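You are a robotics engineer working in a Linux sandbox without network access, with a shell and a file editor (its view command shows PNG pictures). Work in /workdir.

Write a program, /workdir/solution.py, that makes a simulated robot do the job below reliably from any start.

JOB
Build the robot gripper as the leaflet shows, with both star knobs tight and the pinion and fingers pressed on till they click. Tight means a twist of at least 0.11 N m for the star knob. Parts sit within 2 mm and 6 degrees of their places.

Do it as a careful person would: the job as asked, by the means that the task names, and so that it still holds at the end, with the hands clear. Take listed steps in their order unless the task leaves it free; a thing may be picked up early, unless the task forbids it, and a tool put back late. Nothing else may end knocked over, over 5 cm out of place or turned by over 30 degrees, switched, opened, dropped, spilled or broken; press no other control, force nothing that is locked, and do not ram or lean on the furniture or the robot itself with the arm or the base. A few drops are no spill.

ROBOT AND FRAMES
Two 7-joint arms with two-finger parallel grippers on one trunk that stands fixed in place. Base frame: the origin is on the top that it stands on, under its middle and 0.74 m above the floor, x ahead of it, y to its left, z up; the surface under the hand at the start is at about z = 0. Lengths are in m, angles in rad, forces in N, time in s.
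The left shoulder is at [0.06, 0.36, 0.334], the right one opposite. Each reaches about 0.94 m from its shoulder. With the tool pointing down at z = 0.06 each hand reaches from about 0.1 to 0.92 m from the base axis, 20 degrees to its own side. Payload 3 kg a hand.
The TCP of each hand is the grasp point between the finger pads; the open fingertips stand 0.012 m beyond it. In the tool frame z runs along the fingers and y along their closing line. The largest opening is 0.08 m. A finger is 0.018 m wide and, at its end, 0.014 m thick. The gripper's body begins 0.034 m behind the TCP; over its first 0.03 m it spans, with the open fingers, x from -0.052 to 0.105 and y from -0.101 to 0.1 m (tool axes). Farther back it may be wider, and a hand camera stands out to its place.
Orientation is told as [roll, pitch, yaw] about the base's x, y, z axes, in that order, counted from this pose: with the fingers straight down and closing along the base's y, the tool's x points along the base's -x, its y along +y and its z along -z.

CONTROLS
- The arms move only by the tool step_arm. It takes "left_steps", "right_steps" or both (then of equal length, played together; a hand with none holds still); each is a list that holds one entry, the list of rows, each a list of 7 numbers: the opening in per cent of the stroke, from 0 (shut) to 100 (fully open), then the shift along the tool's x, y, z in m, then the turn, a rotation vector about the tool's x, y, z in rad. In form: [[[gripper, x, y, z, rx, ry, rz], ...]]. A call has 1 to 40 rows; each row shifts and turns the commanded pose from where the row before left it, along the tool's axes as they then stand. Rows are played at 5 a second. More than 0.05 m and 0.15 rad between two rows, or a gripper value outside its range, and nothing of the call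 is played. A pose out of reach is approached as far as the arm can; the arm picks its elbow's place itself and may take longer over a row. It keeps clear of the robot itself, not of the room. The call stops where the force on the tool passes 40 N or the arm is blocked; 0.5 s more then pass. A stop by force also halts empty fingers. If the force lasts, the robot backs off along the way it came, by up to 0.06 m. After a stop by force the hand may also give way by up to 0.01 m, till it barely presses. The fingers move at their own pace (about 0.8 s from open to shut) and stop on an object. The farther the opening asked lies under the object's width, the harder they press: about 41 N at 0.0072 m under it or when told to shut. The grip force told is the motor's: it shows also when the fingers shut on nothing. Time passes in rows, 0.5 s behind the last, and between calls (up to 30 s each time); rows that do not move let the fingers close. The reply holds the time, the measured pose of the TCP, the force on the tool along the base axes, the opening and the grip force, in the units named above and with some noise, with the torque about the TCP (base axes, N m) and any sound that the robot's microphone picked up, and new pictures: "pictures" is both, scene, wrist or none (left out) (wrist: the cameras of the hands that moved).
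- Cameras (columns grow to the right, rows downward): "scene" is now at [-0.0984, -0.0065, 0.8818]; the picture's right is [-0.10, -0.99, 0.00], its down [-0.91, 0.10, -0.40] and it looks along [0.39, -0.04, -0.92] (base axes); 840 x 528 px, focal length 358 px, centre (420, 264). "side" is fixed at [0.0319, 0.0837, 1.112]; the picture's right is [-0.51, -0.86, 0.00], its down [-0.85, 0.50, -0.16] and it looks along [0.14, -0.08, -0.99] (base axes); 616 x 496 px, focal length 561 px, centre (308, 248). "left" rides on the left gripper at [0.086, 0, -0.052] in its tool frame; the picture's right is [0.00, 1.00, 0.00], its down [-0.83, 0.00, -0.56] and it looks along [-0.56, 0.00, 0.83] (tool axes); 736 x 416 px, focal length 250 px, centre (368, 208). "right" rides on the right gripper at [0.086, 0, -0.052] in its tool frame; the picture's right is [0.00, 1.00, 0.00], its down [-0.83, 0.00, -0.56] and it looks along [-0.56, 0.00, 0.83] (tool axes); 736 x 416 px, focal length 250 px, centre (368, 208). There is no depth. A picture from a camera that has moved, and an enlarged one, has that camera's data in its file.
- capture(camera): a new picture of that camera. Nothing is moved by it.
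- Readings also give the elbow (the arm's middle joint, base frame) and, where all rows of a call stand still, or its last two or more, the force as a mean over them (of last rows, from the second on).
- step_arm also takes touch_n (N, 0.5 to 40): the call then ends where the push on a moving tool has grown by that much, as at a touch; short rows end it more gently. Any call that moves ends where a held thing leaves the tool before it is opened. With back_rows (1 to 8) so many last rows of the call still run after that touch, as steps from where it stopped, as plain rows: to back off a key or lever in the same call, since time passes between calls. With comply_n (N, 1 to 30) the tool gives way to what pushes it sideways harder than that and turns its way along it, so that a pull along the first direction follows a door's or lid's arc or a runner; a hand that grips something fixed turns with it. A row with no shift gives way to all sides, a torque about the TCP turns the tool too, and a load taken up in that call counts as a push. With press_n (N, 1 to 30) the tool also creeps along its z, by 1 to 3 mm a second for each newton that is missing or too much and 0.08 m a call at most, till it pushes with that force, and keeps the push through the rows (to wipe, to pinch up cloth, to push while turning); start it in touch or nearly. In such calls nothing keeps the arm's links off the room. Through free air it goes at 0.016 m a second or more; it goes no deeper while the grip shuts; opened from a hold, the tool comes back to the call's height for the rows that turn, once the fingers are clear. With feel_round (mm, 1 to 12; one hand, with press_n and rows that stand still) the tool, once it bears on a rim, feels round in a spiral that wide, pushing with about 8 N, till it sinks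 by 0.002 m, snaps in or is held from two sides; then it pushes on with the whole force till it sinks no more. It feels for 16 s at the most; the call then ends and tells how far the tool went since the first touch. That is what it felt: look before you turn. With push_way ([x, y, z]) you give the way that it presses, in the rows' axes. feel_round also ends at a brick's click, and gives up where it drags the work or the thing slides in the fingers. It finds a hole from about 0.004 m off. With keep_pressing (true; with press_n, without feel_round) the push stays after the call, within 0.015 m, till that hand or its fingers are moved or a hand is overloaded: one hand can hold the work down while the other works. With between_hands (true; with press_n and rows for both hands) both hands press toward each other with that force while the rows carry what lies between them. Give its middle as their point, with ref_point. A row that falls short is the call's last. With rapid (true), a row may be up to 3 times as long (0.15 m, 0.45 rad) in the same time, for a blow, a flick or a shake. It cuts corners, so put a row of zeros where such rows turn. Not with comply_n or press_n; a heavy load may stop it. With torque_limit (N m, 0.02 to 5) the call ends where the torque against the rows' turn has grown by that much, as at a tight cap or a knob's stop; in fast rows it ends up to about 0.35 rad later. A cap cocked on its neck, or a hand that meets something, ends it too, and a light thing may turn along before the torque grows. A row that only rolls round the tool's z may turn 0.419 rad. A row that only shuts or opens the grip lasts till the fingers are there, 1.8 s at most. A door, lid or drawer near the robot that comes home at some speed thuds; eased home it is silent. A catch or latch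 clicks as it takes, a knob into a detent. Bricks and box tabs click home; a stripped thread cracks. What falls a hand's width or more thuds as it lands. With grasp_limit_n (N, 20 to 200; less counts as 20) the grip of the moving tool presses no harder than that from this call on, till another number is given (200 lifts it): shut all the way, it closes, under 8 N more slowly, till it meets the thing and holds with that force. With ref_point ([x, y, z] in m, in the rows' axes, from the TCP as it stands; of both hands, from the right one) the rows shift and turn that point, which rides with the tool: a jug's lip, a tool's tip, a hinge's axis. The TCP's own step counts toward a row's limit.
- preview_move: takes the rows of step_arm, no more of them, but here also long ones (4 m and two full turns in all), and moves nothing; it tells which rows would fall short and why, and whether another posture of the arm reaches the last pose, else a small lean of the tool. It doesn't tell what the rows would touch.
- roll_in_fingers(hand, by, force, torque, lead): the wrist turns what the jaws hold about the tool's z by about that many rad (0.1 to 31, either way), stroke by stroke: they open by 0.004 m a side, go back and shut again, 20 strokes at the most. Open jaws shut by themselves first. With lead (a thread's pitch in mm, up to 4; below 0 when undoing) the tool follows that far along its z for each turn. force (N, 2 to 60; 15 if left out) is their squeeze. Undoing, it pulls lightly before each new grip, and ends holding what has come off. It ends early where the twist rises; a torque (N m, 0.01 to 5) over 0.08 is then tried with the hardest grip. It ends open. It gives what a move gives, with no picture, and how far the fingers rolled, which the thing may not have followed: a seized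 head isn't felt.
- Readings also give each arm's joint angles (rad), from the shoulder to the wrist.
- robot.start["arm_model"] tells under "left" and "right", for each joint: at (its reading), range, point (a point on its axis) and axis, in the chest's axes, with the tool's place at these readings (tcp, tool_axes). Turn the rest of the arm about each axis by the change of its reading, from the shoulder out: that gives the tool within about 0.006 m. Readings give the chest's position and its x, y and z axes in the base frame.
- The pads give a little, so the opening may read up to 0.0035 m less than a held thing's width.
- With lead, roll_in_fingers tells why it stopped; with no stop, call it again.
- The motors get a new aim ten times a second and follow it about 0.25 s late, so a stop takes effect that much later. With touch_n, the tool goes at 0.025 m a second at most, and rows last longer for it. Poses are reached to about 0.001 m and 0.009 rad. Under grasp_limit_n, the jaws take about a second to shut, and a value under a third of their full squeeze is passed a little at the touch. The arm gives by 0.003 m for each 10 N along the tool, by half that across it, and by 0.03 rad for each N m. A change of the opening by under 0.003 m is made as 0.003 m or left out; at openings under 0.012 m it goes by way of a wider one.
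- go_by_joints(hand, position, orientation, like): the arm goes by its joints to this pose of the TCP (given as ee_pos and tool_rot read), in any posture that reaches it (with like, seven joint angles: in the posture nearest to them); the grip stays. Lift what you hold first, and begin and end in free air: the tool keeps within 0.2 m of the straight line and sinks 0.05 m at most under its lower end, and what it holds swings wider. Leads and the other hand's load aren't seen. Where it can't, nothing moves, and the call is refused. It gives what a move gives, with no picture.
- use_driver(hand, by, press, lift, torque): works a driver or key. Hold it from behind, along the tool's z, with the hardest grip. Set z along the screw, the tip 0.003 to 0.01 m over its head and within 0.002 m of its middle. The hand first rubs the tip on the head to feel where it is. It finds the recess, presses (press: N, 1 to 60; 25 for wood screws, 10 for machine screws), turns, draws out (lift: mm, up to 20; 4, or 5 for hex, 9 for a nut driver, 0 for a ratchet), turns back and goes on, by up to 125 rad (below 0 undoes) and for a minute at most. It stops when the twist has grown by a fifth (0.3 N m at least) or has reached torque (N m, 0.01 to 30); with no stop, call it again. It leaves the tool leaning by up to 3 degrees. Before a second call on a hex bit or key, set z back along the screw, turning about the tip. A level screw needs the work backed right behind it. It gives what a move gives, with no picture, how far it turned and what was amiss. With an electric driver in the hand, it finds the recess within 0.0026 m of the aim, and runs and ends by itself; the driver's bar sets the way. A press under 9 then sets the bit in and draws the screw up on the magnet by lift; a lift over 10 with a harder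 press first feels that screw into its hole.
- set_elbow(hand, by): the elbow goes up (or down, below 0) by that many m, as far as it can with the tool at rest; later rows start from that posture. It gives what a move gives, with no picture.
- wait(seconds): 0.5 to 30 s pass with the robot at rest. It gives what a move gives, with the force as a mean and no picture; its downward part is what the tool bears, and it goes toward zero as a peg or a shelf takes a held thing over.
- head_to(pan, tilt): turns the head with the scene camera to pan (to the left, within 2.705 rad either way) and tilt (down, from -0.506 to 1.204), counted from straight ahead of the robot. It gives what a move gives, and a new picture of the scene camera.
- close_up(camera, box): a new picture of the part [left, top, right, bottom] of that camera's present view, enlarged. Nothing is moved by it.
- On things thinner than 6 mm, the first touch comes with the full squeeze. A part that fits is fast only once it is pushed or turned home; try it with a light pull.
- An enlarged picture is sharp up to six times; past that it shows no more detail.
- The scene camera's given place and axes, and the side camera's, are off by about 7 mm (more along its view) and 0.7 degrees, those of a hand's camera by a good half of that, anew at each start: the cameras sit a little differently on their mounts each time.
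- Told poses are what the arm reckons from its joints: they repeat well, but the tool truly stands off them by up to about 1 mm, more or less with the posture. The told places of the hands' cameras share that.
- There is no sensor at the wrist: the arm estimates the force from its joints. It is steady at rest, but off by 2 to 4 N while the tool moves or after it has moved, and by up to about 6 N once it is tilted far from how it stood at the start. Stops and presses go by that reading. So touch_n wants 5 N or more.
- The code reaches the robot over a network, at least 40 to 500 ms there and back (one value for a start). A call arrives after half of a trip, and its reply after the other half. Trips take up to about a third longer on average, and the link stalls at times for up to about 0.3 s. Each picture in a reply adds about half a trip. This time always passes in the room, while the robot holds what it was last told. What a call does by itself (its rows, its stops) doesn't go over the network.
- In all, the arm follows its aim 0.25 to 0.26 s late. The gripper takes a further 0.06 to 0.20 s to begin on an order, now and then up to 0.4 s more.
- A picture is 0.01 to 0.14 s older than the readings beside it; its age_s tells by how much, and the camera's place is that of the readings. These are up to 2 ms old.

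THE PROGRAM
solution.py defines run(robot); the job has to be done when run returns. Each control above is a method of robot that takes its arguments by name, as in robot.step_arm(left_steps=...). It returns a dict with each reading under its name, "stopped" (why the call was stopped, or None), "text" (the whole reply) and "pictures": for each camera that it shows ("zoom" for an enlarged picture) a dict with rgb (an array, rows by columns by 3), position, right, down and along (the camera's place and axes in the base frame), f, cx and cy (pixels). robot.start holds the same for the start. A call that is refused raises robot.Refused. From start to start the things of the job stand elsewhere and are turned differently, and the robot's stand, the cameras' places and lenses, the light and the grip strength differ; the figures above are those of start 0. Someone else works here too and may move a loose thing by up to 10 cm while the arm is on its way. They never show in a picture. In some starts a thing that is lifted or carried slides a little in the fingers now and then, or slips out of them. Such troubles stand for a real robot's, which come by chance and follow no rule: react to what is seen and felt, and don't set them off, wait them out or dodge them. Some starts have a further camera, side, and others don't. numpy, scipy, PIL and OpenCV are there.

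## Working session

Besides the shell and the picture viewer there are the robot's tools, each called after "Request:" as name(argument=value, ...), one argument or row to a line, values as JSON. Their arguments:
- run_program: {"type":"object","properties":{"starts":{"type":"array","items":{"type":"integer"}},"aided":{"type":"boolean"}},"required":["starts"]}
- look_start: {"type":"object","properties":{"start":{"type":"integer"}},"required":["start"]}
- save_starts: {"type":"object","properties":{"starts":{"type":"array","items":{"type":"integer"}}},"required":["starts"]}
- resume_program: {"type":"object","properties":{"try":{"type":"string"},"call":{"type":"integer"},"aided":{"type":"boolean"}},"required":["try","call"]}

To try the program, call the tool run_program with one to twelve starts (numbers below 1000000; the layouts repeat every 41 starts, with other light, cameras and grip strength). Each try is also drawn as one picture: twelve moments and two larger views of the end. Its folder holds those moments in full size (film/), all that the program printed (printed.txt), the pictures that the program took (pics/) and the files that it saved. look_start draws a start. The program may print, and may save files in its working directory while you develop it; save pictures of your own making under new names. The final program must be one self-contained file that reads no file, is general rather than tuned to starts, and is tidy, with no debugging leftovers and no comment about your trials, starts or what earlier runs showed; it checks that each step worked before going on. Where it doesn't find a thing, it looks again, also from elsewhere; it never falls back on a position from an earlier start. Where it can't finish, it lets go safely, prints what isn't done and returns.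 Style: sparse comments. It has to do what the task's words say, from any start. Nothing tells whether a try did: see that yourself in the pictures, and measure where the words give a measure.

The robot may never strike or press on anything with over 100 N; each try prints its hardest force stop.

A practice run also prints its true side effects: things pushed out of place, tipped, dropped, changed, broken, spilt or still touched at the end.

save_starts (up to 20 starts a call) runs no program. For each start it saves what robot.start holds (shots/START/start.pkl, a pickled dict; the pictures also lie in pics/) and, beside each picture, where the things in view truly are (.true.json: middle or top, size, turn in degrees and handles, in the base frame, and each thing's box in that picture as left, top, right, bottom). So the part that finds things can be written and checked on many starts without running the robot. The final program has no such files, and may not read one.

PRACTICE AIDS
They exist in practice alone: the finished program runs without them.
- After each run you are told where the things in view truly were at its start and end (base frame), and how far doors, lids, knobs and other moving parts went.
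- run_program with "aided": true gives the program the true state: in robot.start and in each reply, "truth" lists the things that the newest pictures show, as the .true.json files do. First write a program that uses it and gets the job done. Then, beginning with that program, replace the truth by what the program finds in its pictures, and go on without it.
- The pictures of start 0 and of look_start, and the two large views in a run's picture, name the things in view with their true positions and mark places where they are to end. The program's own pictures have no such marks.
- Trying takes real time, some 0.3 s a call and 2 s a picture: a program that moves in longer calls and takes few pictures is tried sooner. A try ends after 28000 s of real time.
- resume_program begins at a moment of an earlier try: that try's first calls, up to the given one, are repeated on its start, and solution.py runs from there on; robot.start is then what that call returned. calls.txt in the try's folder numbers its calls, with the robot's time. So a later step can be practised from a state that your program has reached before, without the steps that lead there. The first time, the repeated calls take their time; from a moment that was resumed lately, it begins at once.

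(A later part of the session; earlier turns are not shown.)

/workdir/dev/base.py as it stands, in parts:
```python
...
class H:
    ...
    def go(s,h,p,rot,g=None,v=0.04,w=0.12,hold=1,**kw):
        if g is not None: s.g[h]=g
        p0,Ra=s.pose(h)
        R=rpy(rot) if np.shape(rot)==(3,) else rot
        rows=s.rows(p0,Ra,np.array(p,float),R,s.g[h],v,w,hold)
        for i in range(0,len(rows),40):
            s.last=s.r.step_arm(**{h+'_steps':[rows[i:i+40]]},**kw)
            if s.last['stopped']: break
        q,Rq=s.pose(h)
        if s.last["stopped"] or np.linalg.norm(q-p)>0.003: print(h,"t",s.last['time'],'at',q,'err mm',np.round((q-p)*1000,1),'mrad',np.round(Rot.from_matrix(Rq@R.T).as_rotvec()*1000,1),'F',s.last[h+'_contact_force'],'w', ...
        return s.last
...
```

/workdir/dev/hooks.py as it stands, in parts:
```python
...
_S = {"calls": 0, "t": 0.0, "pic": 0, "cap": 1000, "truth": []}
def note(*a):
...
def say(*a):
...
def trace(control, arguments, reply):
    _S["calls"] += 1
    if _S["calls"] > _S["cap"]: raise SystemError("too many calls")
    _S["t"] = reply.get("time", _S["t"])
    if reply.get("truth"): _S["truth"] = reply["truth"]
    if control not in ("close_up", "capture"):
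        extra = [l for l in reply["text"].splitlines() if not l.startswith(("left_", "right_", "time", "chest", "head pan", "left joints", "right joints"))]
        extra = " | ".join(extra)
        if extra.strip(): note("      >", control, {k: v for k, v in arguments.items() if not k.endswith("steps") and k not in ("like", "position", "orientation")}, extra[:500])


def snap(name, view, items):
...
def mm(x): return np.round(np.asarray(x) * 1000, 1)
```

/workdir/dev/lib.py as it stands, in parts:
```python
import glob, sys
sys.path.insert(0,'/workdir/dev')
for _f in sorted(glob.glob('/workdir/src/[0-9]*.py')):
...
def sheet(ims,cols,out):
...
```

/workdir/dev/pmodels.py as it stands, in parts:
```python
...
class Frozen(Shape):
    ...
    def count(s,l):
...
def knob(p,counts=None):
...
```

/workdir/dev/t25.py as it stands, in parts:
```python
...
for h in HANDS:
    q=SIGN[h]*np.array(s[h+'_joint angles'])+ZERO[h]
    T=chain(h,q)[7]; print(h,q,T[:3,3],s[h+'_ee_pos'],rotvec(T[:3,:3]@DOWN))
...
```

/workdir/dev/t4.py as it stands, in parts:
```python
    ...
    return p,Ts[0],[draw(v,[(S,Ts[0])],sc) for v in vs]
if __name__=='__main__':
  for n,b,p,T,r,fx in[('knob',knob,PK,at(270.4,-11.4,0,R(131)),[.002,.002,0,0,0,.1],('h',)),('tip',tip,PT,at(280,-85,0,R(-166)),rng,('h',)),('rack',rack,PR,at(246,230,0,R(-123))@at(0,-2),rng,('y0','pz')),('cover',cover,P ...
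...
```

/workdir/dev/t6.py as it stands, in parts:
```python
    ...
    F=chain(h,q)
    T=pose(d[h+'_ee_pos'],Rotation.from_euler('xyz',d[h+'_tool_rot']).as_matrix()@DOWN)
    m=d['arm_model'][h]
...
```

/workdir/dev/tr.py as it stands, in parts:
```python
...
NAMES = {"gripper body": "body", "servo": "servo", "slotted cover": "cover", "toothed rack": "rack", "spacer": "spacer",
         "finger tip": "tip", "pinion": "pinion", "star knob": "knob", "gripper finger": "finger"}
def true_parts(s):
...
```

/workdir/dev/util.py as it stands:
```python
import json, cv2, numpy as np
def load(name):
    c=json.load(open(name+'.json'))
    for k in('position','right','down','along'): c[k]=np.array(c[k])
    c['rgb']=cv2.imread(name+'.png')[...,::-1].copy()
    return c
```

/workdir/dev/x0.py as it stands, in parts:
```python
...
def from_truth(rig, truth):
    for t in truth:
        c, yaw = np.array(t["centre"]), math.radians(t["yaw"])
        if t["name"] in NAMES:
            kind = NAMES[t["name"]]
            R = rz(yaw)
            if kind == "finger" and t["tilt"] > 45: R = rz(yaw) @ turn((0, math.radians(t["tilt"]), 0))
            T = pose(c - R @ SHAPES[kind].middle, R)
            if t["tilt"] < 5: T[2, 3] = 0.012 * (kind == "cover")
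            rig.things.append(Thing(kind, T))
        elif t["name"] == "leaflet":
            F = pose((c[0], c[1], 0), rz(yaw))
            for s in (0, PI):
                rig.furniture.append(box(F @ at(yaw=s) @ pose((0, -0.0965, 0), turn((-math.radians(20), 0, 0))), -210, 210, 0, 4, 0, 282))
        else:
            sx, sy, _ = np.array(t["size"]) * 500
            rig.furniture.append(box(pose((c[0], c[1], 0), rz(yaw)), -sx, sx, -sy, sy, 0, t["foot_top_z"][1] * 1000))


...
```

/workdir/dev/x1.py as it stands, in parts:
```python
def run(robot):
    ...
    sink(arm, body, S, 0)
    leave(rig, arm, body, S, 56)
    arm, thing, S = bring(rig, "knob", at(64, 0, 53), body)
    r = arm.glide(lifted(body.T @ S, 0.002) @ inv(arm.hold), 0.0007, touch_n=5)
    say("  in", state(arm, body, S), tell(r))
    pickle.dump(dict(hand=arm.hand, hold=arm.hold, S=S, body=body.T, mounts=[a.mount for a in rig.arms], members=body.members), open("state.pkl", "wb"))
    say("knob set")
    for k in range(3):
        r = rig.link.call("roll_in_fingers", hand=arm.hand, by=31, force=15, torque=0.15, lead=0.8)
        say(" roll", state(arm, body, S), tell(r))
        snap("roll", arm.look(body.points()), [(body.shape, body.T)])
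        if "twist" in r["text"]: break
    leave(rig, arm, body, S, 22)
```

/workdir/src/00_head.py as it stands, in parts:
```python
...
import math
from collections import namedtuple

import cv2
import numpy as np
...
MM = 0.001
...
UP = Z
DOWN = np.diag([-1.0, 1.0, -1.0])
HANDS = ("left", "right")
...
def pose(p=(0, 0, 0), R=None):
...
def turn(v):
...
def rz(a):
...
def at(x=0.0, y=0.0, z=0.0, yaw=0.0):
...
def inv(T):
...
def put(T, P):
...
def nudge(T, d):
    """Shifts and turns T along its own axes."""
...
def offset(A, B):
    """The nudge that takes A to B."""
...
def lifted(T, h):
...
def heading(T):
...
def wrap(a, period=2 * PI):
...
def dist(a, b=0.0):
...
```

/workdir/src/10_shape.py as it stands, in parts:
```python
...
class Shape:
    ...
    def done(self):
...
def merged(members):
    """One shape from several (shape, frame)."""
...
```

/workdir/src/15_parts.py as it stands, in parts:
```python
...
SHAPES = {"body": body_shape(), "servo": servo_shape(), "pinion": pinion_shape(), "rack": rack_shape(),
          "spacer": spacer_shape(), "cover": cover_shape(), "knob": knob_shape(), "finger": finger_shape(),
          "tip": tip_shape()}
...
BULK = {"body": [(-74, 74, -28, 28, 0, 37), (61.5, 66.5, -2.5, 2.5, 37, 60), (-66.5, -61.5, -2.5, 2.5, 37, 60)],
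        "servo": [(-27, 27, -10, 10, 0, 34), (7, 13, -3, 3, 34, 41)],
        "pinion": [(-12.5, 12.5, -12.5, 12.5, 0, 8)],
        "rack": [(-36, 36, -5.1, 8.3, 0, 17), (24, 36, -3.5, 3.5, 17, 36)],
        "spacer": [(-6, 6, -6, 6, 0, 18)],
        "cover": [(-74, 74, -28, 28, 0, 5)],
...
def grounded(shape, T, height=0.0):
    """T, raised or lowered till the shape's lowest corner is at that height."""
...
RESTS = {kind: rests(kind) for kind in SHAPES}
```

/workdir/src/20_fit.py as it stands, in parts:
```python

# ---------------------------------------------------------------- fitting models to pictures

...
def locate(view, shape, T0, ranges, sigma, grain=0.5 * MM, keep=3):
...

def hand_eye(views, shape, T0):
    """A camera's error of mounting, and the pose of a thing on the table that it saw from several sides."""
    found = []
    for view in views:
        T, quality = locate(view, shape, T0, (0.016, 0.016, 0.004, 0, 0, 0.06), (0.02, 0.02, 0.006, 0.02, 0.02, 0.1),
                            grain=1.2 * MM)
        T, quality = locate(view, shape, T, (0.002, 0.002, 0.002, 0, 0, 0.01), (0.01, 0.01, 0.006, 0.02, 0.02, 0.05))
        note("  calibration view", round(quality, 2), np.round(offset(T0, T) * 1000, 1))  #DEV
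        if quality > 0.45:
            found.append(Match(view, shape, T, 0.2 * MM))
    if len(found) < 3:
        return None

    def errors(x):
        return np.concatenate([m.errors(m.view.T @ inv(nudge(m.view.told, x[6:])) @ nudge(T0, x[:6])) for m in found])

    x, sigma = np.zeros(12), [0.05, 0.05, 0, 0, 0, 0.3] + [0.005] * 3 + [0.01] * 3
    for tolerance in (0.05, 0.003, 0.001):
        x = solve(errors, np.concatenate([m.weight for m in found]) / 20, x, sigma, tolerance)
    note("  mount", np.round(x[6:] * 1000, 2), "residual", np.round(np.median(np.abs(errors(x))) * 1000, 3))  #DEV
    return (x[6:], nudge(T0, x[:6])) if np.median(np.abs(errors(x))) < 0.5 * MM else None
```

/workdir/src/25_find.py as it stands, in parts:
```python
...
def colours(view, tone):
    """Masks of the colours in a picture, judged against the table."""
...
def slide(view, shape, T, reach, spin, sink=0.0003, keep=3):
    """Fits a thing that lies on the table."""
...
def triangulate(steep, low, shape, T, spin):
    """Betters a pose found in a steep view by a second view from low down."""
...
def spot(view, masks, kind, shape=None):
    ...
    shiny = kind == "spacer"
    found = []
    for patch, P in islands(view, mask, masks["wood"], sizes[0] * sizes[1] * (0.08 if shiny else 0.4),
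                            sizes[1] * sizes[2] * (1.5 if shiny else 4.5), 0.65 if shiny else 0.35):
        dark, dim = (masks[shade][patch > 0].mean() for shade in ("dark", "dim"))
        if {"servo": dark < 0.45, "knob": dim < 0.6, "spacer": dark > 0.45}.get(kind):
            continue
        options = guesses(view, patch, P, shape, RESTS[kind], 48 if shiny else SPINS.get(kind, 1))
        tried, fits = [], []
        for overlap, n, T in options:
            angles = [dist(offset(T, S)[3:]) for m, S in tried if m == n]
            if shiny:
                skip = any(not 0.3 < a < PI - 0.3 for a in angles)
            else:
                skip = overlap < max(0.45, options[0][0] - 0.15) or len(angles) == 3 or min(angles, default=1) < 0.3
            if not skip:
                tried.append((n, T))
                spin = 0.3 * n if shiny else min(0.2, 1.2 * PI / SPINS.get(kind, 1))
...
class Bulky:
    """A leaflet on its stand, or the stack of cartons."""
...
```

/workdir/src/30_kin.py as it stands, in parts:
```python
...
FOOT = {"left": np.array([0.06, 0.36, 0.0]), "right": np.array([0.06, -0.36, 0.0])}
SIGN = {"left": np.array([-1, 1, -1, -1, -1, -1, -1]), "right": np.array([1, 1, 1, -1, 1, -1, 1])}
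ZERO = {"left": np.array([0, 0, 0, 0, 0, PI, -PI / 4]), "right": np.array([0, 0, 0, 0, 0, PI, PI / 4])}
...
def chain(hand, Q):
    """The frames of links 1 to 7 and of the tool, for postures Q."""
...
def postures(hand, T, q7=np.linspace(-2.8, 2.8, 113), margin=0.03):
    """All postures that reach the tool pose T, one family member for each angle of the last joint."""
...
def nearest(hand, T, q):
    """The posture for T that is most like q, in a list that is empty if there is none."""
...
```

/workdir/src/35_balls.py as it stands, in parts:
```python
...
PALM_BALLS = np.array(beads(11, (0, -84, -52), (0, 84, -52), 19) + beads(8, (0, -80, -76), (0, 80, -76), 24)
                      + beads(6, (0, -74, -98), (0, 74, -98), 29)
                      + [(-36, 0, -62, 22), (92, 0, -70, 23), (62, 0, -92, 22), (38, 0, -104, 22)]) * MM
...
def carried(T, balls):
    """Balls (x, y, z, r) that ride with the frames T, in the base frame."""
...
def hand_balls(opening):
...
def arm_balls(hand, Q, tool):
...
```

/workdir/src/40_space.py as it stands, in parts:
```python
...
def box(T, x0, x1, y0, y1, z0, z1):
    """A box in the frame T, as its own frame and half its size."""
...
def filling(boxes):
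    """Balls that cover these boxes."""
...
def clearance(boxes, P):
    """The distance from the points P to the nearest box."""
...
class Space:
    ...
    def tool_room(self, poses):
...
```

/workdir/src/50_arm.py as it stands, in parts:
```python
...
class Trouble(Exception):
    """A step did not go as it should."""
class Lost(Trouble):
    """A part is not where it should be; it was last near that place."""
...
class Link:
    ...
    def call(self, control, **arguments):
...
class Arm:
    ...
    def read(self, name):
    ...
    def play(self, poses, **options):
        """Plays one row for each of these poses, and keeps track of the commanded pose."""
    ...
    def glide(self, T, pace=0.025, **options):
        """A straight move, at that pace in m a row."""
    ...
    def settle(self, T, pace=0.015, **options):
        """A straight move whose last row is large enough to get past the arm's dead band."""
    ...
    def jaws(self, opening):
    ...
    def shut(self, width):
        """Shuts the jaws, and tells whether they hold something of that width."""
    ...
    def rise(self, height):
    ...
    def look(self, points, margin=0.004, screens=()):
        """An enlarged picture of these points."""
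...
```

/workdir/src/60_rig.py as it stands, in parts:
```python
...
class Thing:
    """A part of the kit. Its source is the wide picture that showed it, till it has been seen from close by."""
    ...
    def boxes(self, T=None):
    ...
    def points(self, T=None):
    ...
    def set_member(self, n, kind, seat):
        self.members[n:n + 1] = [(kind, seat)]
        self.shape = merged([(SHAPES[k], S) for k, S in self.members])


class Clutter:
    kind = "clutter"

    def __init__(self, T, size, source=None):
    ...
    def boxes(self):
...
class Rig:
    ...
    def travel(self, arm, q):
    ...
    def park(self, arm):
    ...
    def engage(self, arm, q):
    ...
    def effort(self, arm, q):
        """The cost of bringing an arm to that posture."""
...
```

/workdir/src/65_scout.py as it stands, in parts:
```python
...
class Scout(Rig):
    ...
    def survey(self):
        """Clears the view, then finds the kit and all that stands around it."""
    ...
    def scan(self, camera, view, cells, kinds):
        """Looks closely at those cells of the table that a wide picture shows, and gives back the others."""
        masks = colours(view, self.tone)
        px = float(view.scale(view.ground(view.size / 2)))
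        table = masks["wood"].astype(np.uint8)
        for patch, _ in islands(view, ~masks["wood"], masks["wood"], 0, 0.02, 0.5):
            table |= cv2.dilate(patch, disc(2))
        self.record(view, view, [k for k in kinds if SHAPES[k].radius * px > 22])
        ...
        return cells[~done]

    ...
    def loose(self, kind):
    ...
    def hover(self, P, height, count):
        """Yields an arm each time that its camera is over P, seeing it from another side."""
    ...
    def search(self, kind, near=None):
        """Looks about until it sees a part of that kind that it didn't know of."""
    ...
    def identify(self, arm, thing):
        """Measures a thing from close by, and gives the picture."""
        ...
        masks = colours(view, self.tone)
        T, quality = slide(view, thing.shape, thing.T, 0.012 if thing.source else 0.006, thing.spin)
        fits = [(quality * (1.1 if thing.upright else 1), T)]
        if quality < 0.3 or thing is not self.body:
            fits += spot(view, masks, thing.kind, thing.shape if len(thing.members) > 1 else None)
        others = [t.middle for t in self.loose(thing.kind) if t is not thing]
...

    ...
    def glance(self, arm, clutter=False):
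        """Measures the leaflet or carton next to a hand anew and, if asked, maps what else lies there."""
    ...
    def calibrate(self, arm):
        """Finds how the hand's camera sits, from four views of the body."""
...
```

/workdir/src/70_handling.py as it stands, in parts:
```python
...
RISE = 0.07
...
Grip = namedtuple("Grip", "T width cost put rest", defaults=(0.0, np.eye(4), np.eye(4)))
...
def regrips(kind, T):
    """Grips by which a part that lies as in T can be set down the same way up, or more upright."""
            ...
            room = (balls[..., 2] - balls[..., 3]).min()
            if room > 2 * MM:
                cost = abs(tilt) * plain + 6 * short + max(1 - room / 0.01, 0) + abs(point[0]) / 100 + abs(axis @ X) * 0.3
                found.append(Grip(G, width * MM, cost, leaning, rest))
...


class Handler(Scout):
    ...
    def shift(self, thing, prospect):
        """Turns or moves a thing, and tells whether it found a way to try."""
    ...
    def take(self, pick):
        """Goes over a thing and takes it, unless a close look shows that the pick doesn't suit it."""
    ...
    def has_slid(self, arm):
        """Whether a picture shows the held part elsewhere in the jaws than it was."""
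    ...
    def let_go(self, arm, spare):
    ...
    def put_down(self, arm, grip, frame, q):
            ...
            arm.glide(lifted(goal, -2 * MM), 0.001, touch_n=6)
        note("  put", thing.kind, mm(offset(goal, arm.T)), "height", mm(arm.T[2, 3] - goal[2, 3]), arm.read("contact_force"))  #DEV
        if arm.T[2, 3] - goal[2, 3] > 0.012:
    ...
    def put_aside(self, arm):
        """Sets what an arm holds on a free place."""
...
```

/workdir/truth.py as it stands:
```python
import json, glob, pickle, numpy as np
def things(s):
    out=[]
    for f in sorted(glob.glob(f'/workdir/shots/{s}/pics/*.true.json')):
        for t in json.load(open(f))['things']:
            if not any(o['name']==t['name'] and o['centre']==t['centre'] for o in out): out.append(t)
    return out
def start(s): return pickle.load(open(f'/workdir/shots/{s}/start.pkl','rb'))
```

```bash
cd /workdir && cat > src/75_plan.py <<'E'


# ---------------------------------------------------------------- the leaflet's steps and the ways to do them

def from_above(x, y, z, width, yaws=(0, PI)):
    return [Grip(at(x, y, z, yaw) @ pose(R=DOWN), width * MM) for yaw in yaws]


# Each part's seat in the body's frame, and the step whose part carries it.
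Step = namedtuple("Step", "kind seat parent", defaults=(0,))
STEPS = [Step("body", at()), Step("servo", at(-10, 0, 4)), Step("pinion", at(0, 0, 38)),
         Step("rack", at(0, -19, 30)), Step("rack", at(0, 19, 30, PI)),
         Step("spacer", at(64, 0, 30)), Step("spacer", at(-64, 0, 30)), Step("cover", at(0, 0, 48)),
         Step("knob", at(64, 0, 53)), Step("knob", at(-64, 0, 53)),
         Step("finger", at(30, 0, 54, PI), 3), Step("finger", at(-30, 0, 54), 4),
         Step("tip", at(30, 0, 86, PI), 10), Step("tip", at(-30, 0, 86), 11)]

# Heights over the seat in mm: where the part meets the work, how far the hand lowers it, and below which it is in.
Fit = namedtuple("Fit", "grips meets lowest inside touch")
FITS = {"servo": Fit(from_above(0, 0, 38, 20), 27, 8.5, 11, 12),
        "pinion": Fit(from_above(0, 0, 13, 26.2, (PI / 16, 17 * PI / 16)), 8, -1, 4.5, 8),
        "rack": Fit(from_above(30, 0, 30.5, 7), 16, -0.5, 2.5, 12),
        "spacer": Fit(from_above(0, 0, 20, 12), 30, 0.5, 3, 12),
        "cover": Fit(from_above(0, 0, 10, 56), 18, 0, 2.5, 12),
        "knob": Fit(from_above(0, 0, 15, 18.4), 7, 2, 6.5, 5),
        "finger": Fit(from_above(0, 0, 28.6, 14), 12, -1, 8, 10),
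        "tip": Fit(from_above(0, 0, 22, 20.6) + from_above(0, 0, 22, 14.7, (PI / 2, -PI / 2)), 24, -1, 19, 12)}

# Where the shut fingertips press a part home.
THUMBS = {"servo": from_above(-8, 0, 45.4, 0), "pinion": from_above(0, 0, 20.3, 0, np.arange(4) * PI / 2),
          "finger": from_above(0, 20, 28.3, 0, (PI / 2, -PI / 2)), "tip": from_above(0, 0, 40.3, 0, np.arange(4) * PI / 2)}

# Grips on the cover's far end, leaning away from the hand that turns the knob.
HOLDS = [at(-68, 0, 53) @ pose(R=turn((0, -math.radians(tilt), 0)) @ rz(side) @ DOWN)
         for side, tilts in ((PI, (55, 62, 70)), (0, (35, 45))) for tilt in tilts]
Team = namedtuple("Team", "cost turner q hold q_hold")
CIRCLE = np.array([at(yaw=k * PI / 8) for k in range(16)])


class Planner(Handler):
    def used_by(self, n):
        """The things that are off the table by step n."""
        return [t for t in self.things if t.kind in {s.kind for s in STEPS[:n]} - {STEPS[n].kind}]

    def seat_lane(self, n, T, arm, grip):
        """The cost and first posture of the way down to a seat of a body at T, or None."""
        kind, seat, _ = STEPS[n]
        space, goal = self.space(arm, grip.width + 8 * MM, self.used_by(n)), T @ seat @ grip.T
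        if kind == "knob" and space.tool_room(goal @ CIRCLE).min() < 8 * MM:
            return None
        return space.lane(goal, UP * (FITS[kind].meets + 50) * MM)

    def ways_in(self, n, T, grips):
        """(cost, arm, grip, posture) for those grips with which a hand gets to a seat."""
        lanes = [(arm, grip, self.seat_lane(n, T, arm, grip)) for arm in self.arms for grip in grips]
        return [(lane[0], arm, grip, lane[1]) for arm, grip, lane in lanes if lane]

    def teams(self, n, T):
        """The ways for one hand to turn a knob while the other holds the work."""
        seat, found = STEPS[n].seat, []
        for cost, arm, grip, q in self.ways_in(n, T, FITS["knob"].grips):
            goal, hand = T @ seat @ grip.T, hand_balls(0.03)
            beside = [b for p in [q] + nearest(arm.hand, goal, q) for b in arm_balls(arm.hand, p, hand)]
            space = self.space(self.other(arm), 0.07, self.used_by(n), beside + list(carried(goal @ CIRCLE, hand)))
            for hold in (at(yaw=PI * (seat[0, 3] < 0)) @ H for H in HOLDS):
                lane = space.lane(T @ hold, -0.06 * (T @ hold)[:3, 2])
                if lane:
                    found.append(Team(cost + lane[0], arm, q, hold, lane[1]))
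        return found

    def site_cost(self, T):
        """How awkward the worst of the remaining steps is with the body at T; None if one can't be done."""
        worst = 0.0
        for n in sorted(range(1, len(STEPS)), key=lambda n: STEPS[n].kind != "knob"):
            if STEPS[n].kind == "knob":
                costs = [team.cost / 2 for team in self.teams(n, T)]
            else:
                costs = [way[0] for way in self.ways_in(n, T, FITS[STEPS[n].kind].grips)]
            if not costs:
                return None
            worst = max(worst, min(costs))
        return worst

    def move_body(self):
        if len(self.body.members) > 10 or not self.shift(self.body, self.site_cost):
            raise Trouble("there is no way to bring the body to a better place")

    def prospect(self, thing, choices, T):
        """The cost of going on with a thing once it lies at T, or None."""
        if T[2, 2] < 0.98:
            choices = [(2, arm, grip) for grip in regrips(thing.kind, T) if grip.rest[2, 2] > T[2, 2] + 0.3
                       for arm in self.arms]
        return min((pick.cost for pick in self.picks(thing, T, choices)), default=None)

    def make_room(self, thing):
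        """Looks closer at a thing that no hand gets to, or else moves a neighbour away."""
        for arm in self.hover(thing.middle, 0.12, 1) if thing.source else ():
            self.calibrate(arm) if not arm.calibrated else self.identify(arm, thing)
            return self.glance(arm)
        gaps = {t: clearance(t.boxes(), thing.middle) for t in self.things if t is not thing}
        for other in sorted((t for t in gaps if gaps[t] < 0.13), key=gaps.get):
            if other is self.body:
                return self.move_body()
            if self.shift(other, lambda T: 0.0 if dist(T[:3, 3], thing.middle) > 0.15 else None):
                return
        raise Trouble(f"no hand gets to the {thing.kind}")

    def fetch(self, n):
        """Takes a part for step n in a grip that suits its seat, and gives the arm that has it."""
        kind = STEPS[n].kind
        for _ in range(10):
            choices = [way[:3] for way in self.ways_in(n, self.body.T, FITS[kind].grips)]
            things = [t for t in self.loose(kind) if t.merit > 0.45] or self.loose(kind)
            picks = [pick for t in things if t.upright for pick in self.picks(t, t.T, choices)]
            if not choices:
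                self.move_body()
            elif not things:
                self.search(kind)
            elif picks:
                pick = min(picks, key=lambda p: p.cost)
                if self.take(pick):
                    return pick.arm
            elif not any(self.shift(t, partial(self.prospect, t, choices)) for t in things):
                self.make_room(max(things, key=lambda t: t.source is not None))
        raise Trouble(f"no way was found to take a {kind}")
E
cat > src/80_build.py <<'E'


# ---------------------------------------------------------------- building

PECKS = [(0, 0), (1.2, 0), (-1.2, 0), (0, 1.2), (0, -1.2), (2.4, 0), (-2.4, 0)]
CLICKING = ("pinion", "finger")
PITCH = 0.8
TWIST = 0.15


class Builder(Planner):
    def __init__(self, robot):
        super().__init__(robot)
        self.clicks, self.slides = 0, 0

    def find_body(self, near=None):
        if not self.loose("body"):
            self.search("body", near)
        found = max(self.loose("body"), key=lambda t: t.merit)
        self.body = self.body or found
        self.body.T, self.body.source = found.T, found.source
        self.things = [t for t in self.things if t is not found] + [self.body]

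    def prepare(self):
        """Finds the kit, and sees to it that the body stands where both hands can work on it."""
        if not self.body:
            self.survey()
            self.find_body()
        self.calibrate(min(self.arms, key=lambda arm: dist(FOOT[arm.hand], self.body.middle)))
        for _ in range(3):
            cost = self.site_cost(self.body.T)
            say("site", self.body.middle, round(heading(self.body.T), 2), cost)  #DEV
            if cost is not None and (cost < 1.5 or not self.shift(self.body, self.site_cost)):
                break
            if cost is None:
                self.move_body()
        for arm in self.arms:
            self.calibrate(arm)

    def see_body(self, arm):
        """Measures the body anew, and gives the picture; it has to be about where the hand was sent for."""
        before = self.body.T
        view = self.identify(arm, self.body)
        moved = offset(before, self.body.T)
        if dist(moved[:3]) > 0.02 or dist(moved[3:]) > 0.3:
            raise Trouble("the body has moved")
        return view

    def measure(self, view, n, ranges):
        """Where a picture shows the part of step n, in the body's frame, and how well."""
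        body, screens = self.body, view.screens
        kind, seat = body.members[n]
        view.screens = screens + [(SHAPES[k], body.T @ S) for m, (k, S) in enumerate(body.members) if m != n]
        T, quality = locate(view, SHAPES[kind], body.T @ seat, ranges, 2 * np.array(ranges))
        snap("member_" + kind, view, [(SHAPES[kind], T)])  #DEV
        note("  member", kind, round(quality, 2), mm(offset(body.T @ STEPS[n].seat, T)))  #DEV
        view.screens = screens
        return inv(body.T) @ T, quality

    def line_up(self, arm, n):
        """Brings a held part just over its seat, and gives the seat."""
        body, (kind, seat, parent) = self.body, STEPS[n]
        lane = self.seat_lane(n, body.T, arm, arm.grip)
        if not lane:
            raise Trouble(f"the {arm.hand} hand can't get to the {kind}'s seat")
        self.engage(arm, lane[1])
        steep = self.see_body(arm)
        if parent:
            S, quality = self.measure(steep, parent, (0.003, 0.002, 0, 0, 0, 0))
            S = S if quality > 0.25 else body.members[parent][1]
            seat = pose((S - STEPS[parent].seat)[:3, 3] * [1, 1, 0]) @ seat
        if arm.settle(lifted(body.T @ seat, (FITS[kind].meets + 5) * MM) @ inv(arm.hold), 0.005, touch_n=12)["stopped"]:
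            raise Trouble(f"the {kind} met something over its seat")
        if self.has_slid(arm) and self.slides < 2:
            self.slides += 1
            raise Trouble(f"the {kind} slid in the jaws")
        if kind != "cover":
            low = arm.look(body.points(), 0.0)
            body.T, _ = triangulate(steep, low, body.shape, body.T, body.spin)
            snap("near_" + kind, low, [(body.shape, body.T)])  #DEV
        return seat

    def sink(self, arm, seat):
        """Lowers the held part into its seat; where it catches, tries again a little to the side."""
        kind = arm.load.kind
        fit, goal = FITS[kind], self.body.T @ seat @ inv(arm.hold)
        for x, y in PECKS:
            aim = goal @ at(x, y)
            arm.settle(lifted(aim, (fit.meets + 2) * MM))
            arm.glide(lifted(aim, fit.lowest * MM), np.clip(fit.meets / 16, 0.7, 1.5) * MM, touch_n=fit.touch)
            note("  in", kind, x, y, mm(offset(self.body.T @ seat, arm.T @ arm.hold)), arm.read("contact_force"))  #DEV
            if arm.T[2, 3] - goal[2, 3] < fit.inside * MM:
                return
        raise Trouble(f"the {kind} doesn't go in")

    def press(self, arm, kind):
        """Presses harder and harder till the part clicks, or once if it isn't one that does."""
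        for force in (14, 22, 30) if kind in CLICKING else (16,):
            arm.play([arm.aim] * 9, press_n=force)
            note("  press", kind, force, mm(arm.T[2, 3]), arm.read("contact_force"), arm.width)  #DEV
            if self.link.clicks > self.clicks:
                break

    def roll(self, arm, angle):
        """Turns a knob by that much at the most, and tells whether it came tight."""
        arm.load = None
        reply = self.link.call("roll_in_fingers", hand=arm.hand, by=angle, force=15, torque=TWIST, lead=PITCH)
        arm.aim, arm.opening = arm.T, arm.width
        return "rose to the torque" in reply["text"]

    def mount(self, n):
        kind, self.clicks = STEPS[n].kind, self.link.clicks
        arm = self.fetch(n)
        seat = self.line_up(arm, n)
        self.sink(arm, seat)
        self.body.set_member(n, kind, lifted(seat, 4.5 * MM * (kind == "knob")))
        arm.load, self.slides = None, 0
        if kind == "knob":
            self.roll(arm, 2 * PI)
        elif kind in CLICKING + ("tip",):
            self.press(arm, kind)
        self.let_go(arm, 10 * MM if kind == "knob" else 8 * MM)
        arm.rise(RISE)

    def inspect(self, n, limit):
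        """Tells whether the part of step n lies less than limit over its seat, looking from elsewhere if need be."""
        body, (kind, seat, _) = self.body, STEPS[n]
        P, seen = put(body.T @ seat, SHAPES[kind].middle), False
        spin = {"spacer": 0, "knob": PI / 6, "pinion": 0.1}.get(kind, 0.03)
        near = [arm for arm in self.arms if dist(arm.T[:3, 3], P + UP * RISE) < 0.06]
        for arm in itertools.chain(near, self.hover(P, 0.1, 2)):
            S, quality = self.measure(self.identify(arm, body), n, (0.002, 0.002, 0.005, 0, 0, spin))
            seen |= quality > 0.25
            if quality > 0.25 and S[2, 3] - seat[2, 3] < limit and dist(S[:2, 3], seat[:2, 3]) < 3 * MM:
                if kind == "knob":
                    body.set_member(n, kind, pose((*seat[:2, 3], S[2, 3]), S[:3, :3]))
                return True
        if not seen and n == len(body.members) - 1:
            body.drop_member()
            raise Lost(f"the {kind} isn't in its seat", kind, P * [1, 1, 0])
        return False

    def thumb(self, n):
        """Presses a part home with the shut fingertips."""
        kind = STEPS[n].kind
        ways = self.ways_in(n, self.body.T, THUMBS[kind])
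        if not ways:
            raise Trouble(f"no hand gets on top of the {kind}")
        _, arm, grip, q = min(ways, key=lambda way: way[0] + self.effort(way[1], way[3]))
        self.engage(arm, q)
        self.see_body(arm)
        arm.shut(0.0)
        goal = self.body.T @ self.body.members[n][1] @ grip.T
        if not arm.glide(lifted(goal, FITS[kind].inside * MM + 0.004), 0.005, touch_n=12)["stopped"]:
            arm.glide(lifted(goal, -4 * MM), 0.001, touch_n=8)
            self.press(arm, kind)
            if kind in CLICKING and self.link.clicks == self.clicks:
                arm.glide(lifted(arm.T, -0.016), 0.0015, touch_n=39)
        arm.rise(RISE)
        arm.jaws(0.04)

    def fit(self, n):
        """Does step n, or what is left of it, and checks it."""
        kind = STEPS[n].kind
        if len(self.body.members) == n:
            self.mount(n)
        limit = {"knob": 8, "pinion": 4}.get(kind, 2.2) * MM

        def home():
            return self.inspect(n, limit) and (kind not in CLICKING or self.link.clicks > self.clicks)

        if not home():
            if kind in THUMBS:
                self.thumb(n)
            if kind not in THUMBS or not home():
                raise Trouble(f"the {kind} doesn't go home")

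    def clasp(self, holder, hold):
        """Takes the cover by its end."""
        view = holder.look(self.body.points(), 0.006, self.other(holder).screens())
        T, quality = slide(view, self.body.shape, self.body.T, 0.005, 0.03)
        snap("hold", view, [(self.body.shape, T)])  #DEV
        note("  hold", holder.hand, round(quality, 2), mm(offset(self.body.T, T)))  #DEV
        if holder.glide((T if quality > 0.2 else self.body.T) @ hold, 0.005, touch_n=12)["stopped"] or not holder.shut(0.056):
            raise Trouble(f"the {holder.hand} hand didn't get hold of the cover")

    def screw_down(self, arm, n):
        body = self.body
        steep = self.see_body(arm)
        for attempt in range(5):
            upright = rz(heading(arm.T @ pose(R=DOWN))) @ DOWN
            if arm.settle(pose(put(body.T @ STEPS[n].seat, UP * 18 * MM), upright), 0.005, touch_n=15)["stopped"]:
                raise Trouble("the jaws don't get round the knob")
            if not attempt:
                body.T, _ = triangulate(steep, arm.look(body.points(), 0.0), body.shape, body.T, body.spin)
                arm.settle(pose(put(body.T @ STEPS[n].seat, UP * 18 * MM), upright))
            tight = self.roll(arm, 20)
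            note("  rolled", mm(offset(body.T @ STEPS[n].seat, arm.T)[:3]), arm.read("contact_force"), arm.width, [(t["centre"][2], t["yaw"]) for t in _S["truth"] if "knob" in t["name"]])  #DEV
            if tight:
                return
        raise Trouble("the knob doesn't come tight")

    def tighten(self, n):
        """One hand holds the work while the other screws the knob of step n down."""
        for _ in range(2):
            if not self.teams(n, self.body.T):
                self.move_body()
        team = min(self.teams(n, self.body.T), key=lambda t: t.cost + self.effort(t.turner, t.q), default=None)
        if not team:
            raise Trouble("the two hands can't get to the body together")
        arm, holder = team.turner, self.other(team.turner)
        arm.jaws(0.029)
        holder.jaws(0.07)
        self.engage(arm, team.q)
        self.see_body(arm)
        self.travel(holder, team.q_hold)
        start = holder.aim
        try:
            self.clasp(holder, team.hold)
            self.screw_down(arm, n)
        finally:
            holder.aim = holder.T
            holder.jaws(0.07)
            holder.glide(start)
        arm.jaws(0.029)
        arm.rise(RISE)
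        self.park(holder)
        if not self.inspect(n, 2.2 * MM):
            raise Trouble("the knob isn't down on the cover")
E
cat > src/90_run.py <<'E'


# ---------------------------------------------------------------- the whole job

MISHAPS = (Trouble, ValueError, ArithmeticError, IndexError, cv2.error)


class Job(Builder):
    def back_off(self):
        """Opens the jaws that carry nothing, and lifts the hands out of the work."""
        for arm in self.arms:
            arm.aim = arm.T
            if not arm.load and arm.opening == 0:
                arm.jaws(arm.width + 0.008)
            load = filling(arm.load.boxes(arm.hold) if arm.load else [])
            if arm.T[2, 3] < 0.2 and self.space(arm, arm.width, load=load).tool_room(arm.T) < 0.02:
                arm.rise(RISE)

    def recover(self, trouble):
        place = getattr(trouble, "place", None)
        self.back_off()
        if self.body and self.body not in self.things + [arm.load for arm in self.arms]:
            self.find_body(place)
        elif place is not None:
            self.search(trouble.kind, place)
        elif self.body:
            self.glance(min(self.arms, key=lambda arm: arm.T[2, 3]), clutter=True)
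        for arm in self.arms:
            if arm.load:
                self.put_aside(arm)

    def persist(self, step, attempts=8):
        """Tries a step till it works, and gives the last trouble if it never does."""
        trouble = None
        for _ in range(attempts):
            try:
                if trouble:
                    self.recover(trouble)
                step()
                return None
            except MISHAPS as mishap:
                trouble = mishap
                say("TROUBLE", repr(mishap), "" if isinstance(mishap, Trouble) else __import__("traceback").format_exc())  #DEV
        return trouble

    def withdraw(self):
        """Leaves both hands empty and away from the work."""
        self.back_off()
        for arm in self.arms:
            if arm.load:
                self.put_aside(arm)
        for arm in sorted(self.arms, key=lambda arm: -arm.T[2, 3]):
            self.park(arm)

    def set_down_here(self):
        for arm in self.arms:
            if arm.load:
                arm.glide(lifted(arm.T, -arm.T[2, 3]), 0.004, touch_n=8)
                self.let_go(arm, 0.012)
                arm.rise(RISE)

    def tasks(self):
        found = [("finding the kit", self.prepare)]
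        for n, step in enumerate(STEPS[1:], 1):
            found.append((f"fitting a {step.kind}", partial(self.fit, n)))
            if step.kind == STEPS[n - 1].kind == "knob":
                found += [("tightening a knob", partial(self.tighten, m)) for m in (n, n - 1)]
        return found


def run(robot):
    job = Job(robot)
    tasks = job.tasks()
    tasks = resumed(job, tasks)  #DEV
    for k, (name, step) in enumerate(tasks):
        checkpoint(job, name, len(tasks) - k)  #DEV
        trouble = job.persist(step)
        if trouble:
            print(f"Stopped, since {trouble}. Not done: {', '.join(name for name, _ in tasks[k:])}.")
            break
    else:
        print("The gripper is built.")
    if job.persist(job.withdraw, 2):
        job.persist(job.set_down_here, 1)
        print("The arms could not be parked.")
E
python - <<'E'
import re
def sub(f,a,b):
    s=open(f).read(); assert s.count(a)==1,(f,a,s.count(a)); open(f,'w').write(s.replace(a,b))
sub('src/00_head.py','from collections import namedtuple\n','from collections import namedtuple\nfrom functools import partial\n')
sub('src/60_rig.py','''        self.shape = merged([(SHAPES[k], S) for k, S in self.members])
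''','''        self.shape = merged([(SHAPES[k], S) for k, S in self.members])

    def drop_member(self):
        self.members.pop()
        self.set_member(0, *self.members[0])
''')
sub('src/65_scout.py','''        T, quality = slide(view, thing.shape, thing.T, 0.012 if thing.source else 0.006, thing.spin)
        fits = [(quality * (1.1 if thing.upright else 1), T)]
        if quality < 0.3 or thing is not self.body:
''','''        fits = []
        for yaw in (0, PI) if thing.source and thing.upright and thing.kind in ("body", "servo") else (0,):
            T, quality = slide(view, thing.shape, thing.T @ at(yaw=yaw), 0.012 if thing.source else 0.006, thing.spin)
            fits.append((quality * (1.1 if thing.upright else 1), T))
        if max(f[0] for f in fits) < 0.33 or thing is not self.body:
''')
sub('src/65_scout.py','''        masks = colours(view, self.tone)
        for kind in kinds:
''','''        masks = colours(view, self.tone)
        if self.body in self.things:
            view.screens = view.screens + [(self.body.shape, self.body.T)]
        for kind in kinds:
''')
sub('src/70_handling.py','''            if room > 2 * MM:
''','''            palm = carried(G, PALM_BALLS)
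            if room > 2 * MM and (clearance([box(at(), *b) for b in BULK[kind]], palm[:, :3]) > palm[:, 3] + MM).all():
''')
E
ls -la --time-style=full-iso runs/015_start*/calls.txt runs/016_start*/calls.txt runs/016_start*/pics/00[01]_scene.png runs/014_start*/calls.txt runs/014_start*/pics/000_scene.png 2>/dev/null | cut -c30-; grep -h "pinion" runs/014_start9/*.txt | tail -3 | cut -c1-300
```

```text
78 1970-01-01 00:00:00.000000000 +0000 runs/014_start66/calls.txt
93 1970-01-01 00:00:00.000000000 +0000 runs/014_start66/pics/000_scene.png
17 1970-01-01 00:00:00.000000000 +0000 runs/014_start9/calls.txt
05 1970-01-01 00:00:00.000000000 +0000 runs/014_start9/pics/000_scene.png
07 1970-01-01 00:00:00.000000000 +0000 runs/015_start125/calls.txt
07 1970-01-01 00:00:00.000000000 +0000 runs/015_start130/calls.txt
07 1970-01-01 00:00:00.000000000 +0000 runs/015_start149/calls.txt
56 1970-01-01 00:00:00.000000000 +0000 runs/016_start2/calls.txt
43 1970-01-01 00:00:00.000000000 +0000 runs/016_start2/pics/000_scene.png
93 1970-01-01 00:00:00.000000000 +0000 runs/016_start26/calls.txt
58 1970-01-01 00:00:00.000000000 +0000 runs/016_start26/pics/000_scene.png
57 1970-01-01 00:00:00.000000000 +0000 runs/016_start6/calls.txt
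02 1970-01-01 00:00:00.000000000 +0000 runs/016_start6/pics/000_scene.png
[73 t134]   left pinion 0.63 0.61 [  0.39  -0.84   1.3  -23.62 -35.81  -1.14]
[53] pick pinion right 0.77 [ 0.08 -0.31 -0.03  0.    0.   -7.06]
[73]   left pinion 0.63 0.61 [  0.39  -0.84   1.3  -23.62 -35.81  -1.14]
```

```bash
cd /workdir && cat > dev/mock.py <<'E'
"""Kinematic mock: vision returns the belief, the arms follow by IK. usage: mock.py [-v] layouts..."""
import sys, time, os
os.environ["OMP_NUM_THREADS"] = os.environ["OPENBLAS_NUM_THREADS"] = "1"
sys.path.insert(0, '/workdir/dev')
import lib
from tr import true_parts, things, start, NAMES
g = vars(lib)
globals().update({k: v for k, v in g.items() if not k.startswith('__')})
V = '-v' in sys.argv
EV = []
def ev(*a):
    EV.append(" ".join(map(str, a)))
    if V: print(*a)
g['note'] = (lambda *a: print("   ", *a) if not str(a[0]).startswith(("   rows", "   swing")) else None) if V else (lambda *a: None)
g['say'] = ev
g['_S'] = {"truth": []}
g['resumed'] = lambda job, tasks: tasks
g['checkpoint'] = lambda job, name, left: ev("##", name) if V else None
g['print'] = ev


class Fake:
    class Refused(Exception): pass
    def __init__(self, s):
        st = start(s); self.pictures = st["pictures"]
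        self.q = {h: SIGN[h] * np.array(st[h + "_joint angles"]) + ZERO[h] for h in HANDS}
        self.w = {h: 0.08 for h in HANDS}; self.expect = 0; self.t = 0; self.n = 0; self.short = 0
        self.aim = {h: chain(h, self.q[h])[7] for h in HANDS}
        self.start = dict(self.reply(), pictures=self.pictures)
    def reply(self, text="", stopped=None):
        self.n += 1
        if self.n > 1500: raise SystemError("too many calls")
        r = dict(text=text, stopped=stopped, time=self.t)
        for h in HANDS:
            T = chain(h, self.q[h])[7]
            r.update({h + "_ee_pos": T[:3, 3], h + "_tool_rot": Rotation.from_matrix(T[:3, :3] @ DOWN).as_euler("xyz"), h + "_grip_width": self.w[h],
                      h + "_joint angles": (self.q[h] - ZERO[h]) * SIGN[h], h + "_contact_force": np.zeros(3)})
        return r
    def ik(self, h, T):
        q = self.q[h]
        f = postures(h, T, q7=np.clip(q[6] + np.linspace(-0.3, 0.3, 61), -2.85, 2.85), margin=0.0)
        if not len(f): return None
        b = f[np.linalg.norm(f - q, axis=1).argmin()]
        return b if dist(b, q) < 0.7 else None
    def step_arm(self, left_steps=None, right_steps=None, **o):
        h = "left" if left_steps else "right"; rows = (left_steps or right_steps)[0]
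        assert 1 <= len(rows) <= 40
        for r in rows:
            assert 0 <= r[0] <= 100 and dist(r[1:4]) <= 0.05 and dist(r[4:]) <= 0.15, r
            self.aim[h] = nudge(self.aim[h], np.array(r[1:]))
            q = self.ik(h, self.aim[h]) if dist(r[1:]) > 1e-9 else self.q[h]
            if q is None: self.short += 1; ev("  SHORT", h, np.round(self.aim[h][:3, 3], 3), np.round(self.q[h], 2))
            else: self.q[h] = q
            self.w[h] = r[0] * 0.0008 if r[0] > 0 else self.w[h] if self.w[h] <= self.expect + 1e-6 or self.held.get(h) else self.expect
            self.held[h] = r[0] == 0
            self.t += max(0.2, dist(r[1:4]) / 0.025 * ("touch_n" in o))
        self.t += 0.8
        return self.reply("heard: snap" if "press_n" in o else "")
    held = {}
    def go_by_joints(self, hand, position, orientation, like):
        q = SIGN[hand] * np.array(like) + ZERO[hand]
        self.t += 1.5 + np.abs(q - self.q[hand]).max() * 1.0
        self.q[hand] = q; self.aim[hand] = chain(hand, q)[7]
        return self.reply()
    def roll_in_fingers(self, hand, by, **o):
        self.t += 20 if by < 10 else 130; self.w[hand] = 0.029; self.held[hand] = False
        return self.reply("rose to the torque" if by > 10 else "")


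class Blind:
    def __init__(self): self.screens = []
def look(self, *a, **k): self.link.robot.t += 0.5; self.link.robot.n += 1; return Blind()
Arm.look = look
_shut = Arm.shut
def shut(self, width): self.link.robot.expect = width; return _shut(self, width)
Arm.shut = shut
g['triangulate'] = lambda steep, low, shape, T, spin: (T, 1.0)
g['slide'] = lambda view, shape, T, *a, **k: (T, 1.0)
g['hand_eye'] = lambda views, shape, T: (np.zeros(6), T)
Job.glance = lambda *a, **k: None
Job.has_slid = lambda *a: False
Job.measure = lambda self, view, n, ranges: (STEPS[n].seat, 1.0)
def identify(self, arm, thing):
    thing.source, thing.merit = None, 1.0
    return arm.look()
Job.identify = identify
def search(self, kind, near=None): raise SystemError("search " + kind)
Job.search = search
def survey(self):
    self.things, self.bulky, self.clutter = [], [], [Clutter(at(600), (0.44, 2.4, 0.29))]
    for arm in self.arms: arm.glide(pose((-0.04, 0, max(0.36 - arm.T[2, 3], 0))) @ arm.T)
    for arm in self.arms: self.park(arm)
    self.clutter = []
    populate(self, LAYOUT)
def populate(self, s):
    for kind, T in true_parts(s):
        self.things.append(Thing(kind, grounded(SHAPES[kind], T, RESTS[kind][0][2, 3]), 0.6, object()))
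    for t in things(s):
        c, yaw = np.array(t["centre"]), math.radians(t["yaw"])
        if t["name"] == "leaflet":
            a = wrap(yaw + PI / 2, PI); self.bulky.append(Bulky("leaflet", (*(c[:2] - 0.0965 * np.array([math.cos(a), math.sin(a)])), a)))
        elif "carton of" in t["name"]: self.bulky.append(Bulky("carton", (*c[:2], wrap(yaw, PI / 2))))
        elif t["name"] not in NAMES and t["foot_top_z"][1] > 0:
            self.clutter.append(Clutter(pose((*c[:2], 0), rz(yaw)), (*t["size"][:2], t["foot_top_z"][1])))
    ev("missing", [k for k, n in (("body",1),("servo",1),("pinion",1),("rack",2),("spacer",2),("cover",1),("knob",2),("finger",2),("tip",2)) if len(self.loose(k)) < n]) if len(self.things) < 14 else None
Job.survey = survey
_shift = Job.shift
def shift(self, thing, prospect):
    before = thing.T; t0 = time.process_time()
    r = _shift(self, thing, prospect)
    ev("shift", thing.kind, r, "up" if thing.T[2, 2] > before[2, 2] + 0.3 else "", np.round(thing.T[:2, 3], 2), f"{time.process_time() - t0:.0f}s")
    return r
Job.shift = shift

if __name__ == "__main__":
    for LAYOUT in [int(a) for a in sys.argv[1:] if a.isdigit()]:
        EV.clear(); Fake.held = {}; robot = Fake(LAYOUT); t0 = time.process_time()
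        try: lib.run(robot)
        except SystemError as e: ev("ABORT", e)
        print(f"L{LAYOUT} calls {robot.n} t {robot.t:.0f} cpu {time.process_time() - t0:.0f} |", " | ".join(e[:150] for e in EV[:30]) if not V else "", flush=True)
E
timeout 500 python dev/mock.py -v 0 2>&1 | cut -c1-200 | head -120
```

```text
## finding the kit
site [ 0.396 -0.115  0.031] -2.02 None
      shift body 28 271 4 [np.float64(4.0), np.float64(4.8), np.float64(4.3), np.float64(4.9), np.float64(4.5)]
      shut body 0.056 1.0 [0. 0. 0. 0. 0. 0.] hold [ 0. -0. -0. -0.  0.  0.]
      put body [-0. -0.  2.  0.  0.  0.] height -2.0 [0. 0. 0.]
shift body True  [0.34 0.16] 3s
site [0.34  0.16  0.031] -1.57 1.5624055139725588
      shift body 28 271 3 [np.float64(3.6), np.float64(4.0), np.float64(4.7), np.float64(3.9), np.float64(4.2)]
      shut body 0.056 1.0 [0. 0. 0. 0. 0. 0.] hold [ 0.  0. -0. -0.  0.  0.]
      put body [-0.  0.  2.  0.  0. -0.] height -2.0 [0. 0. 0.]
shift body True  [0.34 0.16] 2s
site [0.34  0.16  0.031] -1.57 1.5624055139725588
      shift body 28 271 3 [np.float64(3.6), np.float64(4.0), np.float64(4.7), np.float64(3.9), np.float64(4.2)]
      shut body 0.056 1.0 [0. 0. 0. 0. 0. 0.] hold [ 0.  0. -0. -0.  0.  0.]
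      put body [-0.  0.  2.  0.  0. -0.] height -2.0 [0. 0. 0.]
shift body True  [0.34 0.16] 2s
## fitting a servo
      shut servo 0.02 1.0 [0. 0. 0. 0. 0. 0.] hold [-0.  0. -0. -0.  0. -0.]
      in servo 0 0 [ 0.   0.   8.5 -0.  -0.  -0. ] [0. 0. 0.]
## fitting a pinion
      shut pinion 0.0262 1.0 [0. 0. 0. 0. 0. 0.] hold [-0. -0.  0.  0.  0.  0.]
      in pinion 0 0 [ 0.  0. -1. -0. -0. -0.] [0. 0. 0.]
      press pinion 14 50.3 [0. 0. 0.] 0.0262
## fitting a rack
      shut rack 0.007 1.0 [0. 0. 0. 0. 0. 0.] hold [-0.  0. -0.  0.  0. -0.]
      in rack 0 0 [-0.   0.  -0.5  0.  -0.  -0. ] [0. 0. 0.]
## fitting a rack
      shift rack 0 0 0 []
shift rack False  [ 0.07 -0.  ] 0s
TROUBLE Trouble('no hand gets to the rack') 
      shift rack 0 0 0 []
shift rack False  [ 0.07 -0.  ] 0s
TROUBLE Trouble('no hand gets to the rack') 
      shift rack 0 0 0 []
shift rack False  [ 0.07 -0.  ] 0s
TROUBLE Trouble('no hand gets to the rack') 
      shift rack 0 0 0 []
shift rack False  [ 0.07 -0.  ] 0s
TROUBLE Trouble('no hand gets to the rack') 
      shift rack 0 0 0 []
shift rack False  [ 0.07 -0.  ] 0s
TROUBLE Trouble('no hand gets to the rack') 
      shift rack 0 0 0 []
shift rack False  [ 0.07 -0.  ] 0s
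TROUBLE Trouble('no hand gets to the rack') 
      shift rack 0 0 0 []
shift rack False  [ 0.07 -0.  ] 0s
TROUBLE Trouble('no hand gets to the rack') 
      shift rack 0 0 0 []
shift rack False  [ 0.07 -0.  ] 0s
TROUBLE Trouble('no hand gets to the rack') 
Stopped, since no hand gets to the rack. Not done: fitting a rack, fitting a spacer, fitting a spacer, fitting a cover, fitting a knob, fitting a knob, tightening a knob, tightening a knob, fitting a 
L0 calls 120 t 200 cpu 11 | 
```

```bash
cd /workdir && python - <<'E'
import sys,math
sys.path.insert(0,'dev')
from tr import *
for s in range(41):
    for k,T in true_parts(s):
        p=put(T,SHAPES[k].middle)
        if p[0]<0.15 and abs(p[1])<0.17: print(s,k,np.round(p[:2],3),round(math.degrees(heading(T))))
import cv2
im=cv2.imread('shots/0/pics/000_side.png'); 
c=cv2.imread('shots/0/pics/000_scene.png')[300:440,330:480]
r=cv2.imread('shots/0/pics/000_right.png'); l=cv2.imread('shots/0/pics/000_left.png')
sheet([im,cv2.resize(c,None,fx=3.5,fy=3.5,interpolation=cv2.INTER_CUBIC),r,l],2,'v/a.png')
E
```

```text
0 rack [ 0.068 -0.002] -91
3 rack [ 0.127 -0.047] 14
3 spacer [0.121 0.089] 89
3 tip [ 0.147 -0.096] -129
3 knob [0.127 0.018] 169
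5 servo [0.124 0.032] 54
5 knob [ 0.122 -0.091] 69
7 rack [ 0.066 -0.115] -36
9 tip [ 0.127 -0.135] -105
9 pinion [0.11  0.116] -64
10 spacer [0.134 0.103] -146
10 finger [ 0.108 -0.038] 43
10 finger [ 0.09  -0.121] -162
13 knob [ 0.087 -0.041] 36
14 knob [ 0.091 -0.12 ] -100
15 body [ 0.133 -0.066] -168
16 spacer [0.132 0.023] -114
16 spacer [0.123 0.145] 132
17 servo [0.121 0.017] 67
18 finger [0.105 0.068] -14
18 knob [ 0.115 -0.083] 57
19 tip [0.145 0.109] -132
20 rack [0.125 0.064] 82
22 body [ 0.143 -0.067] -169
22 spacer [0.143 0.136] 61
22 knob [ 0.106 -0.154] 53
24 body [0.147 0.16 ] -132
26 finger [ 0.145 -0.169] 41
27 knob [ 0.093 -0.055] 180
28 servo [0.112 0.025] -21
28 spacer [0.082 0.156] -53
28 finger [ 0.011 -0.142] 87
28 knob [ 0.128 -0.063] 157
31 finger [ 0.124 -0.085] 162
32 spacer [0.105 0.059] -135
33 body [0.09  0.113] -98
34 finger [ 0.048 -0.097] -150
34 knob [ 0.118 -0.132] 7
34 finger [0.13  0.047] -152
35 spacer [0.135 0.148] -7
35 finger [ 0.146 -0.125] 119
36 tip [ 0.099 -0.023] -176
37 tip [0.092 0.048] -101
37 tip [0.145 0.   ] -37
38 body [ 0.101 -0.168] 72
```

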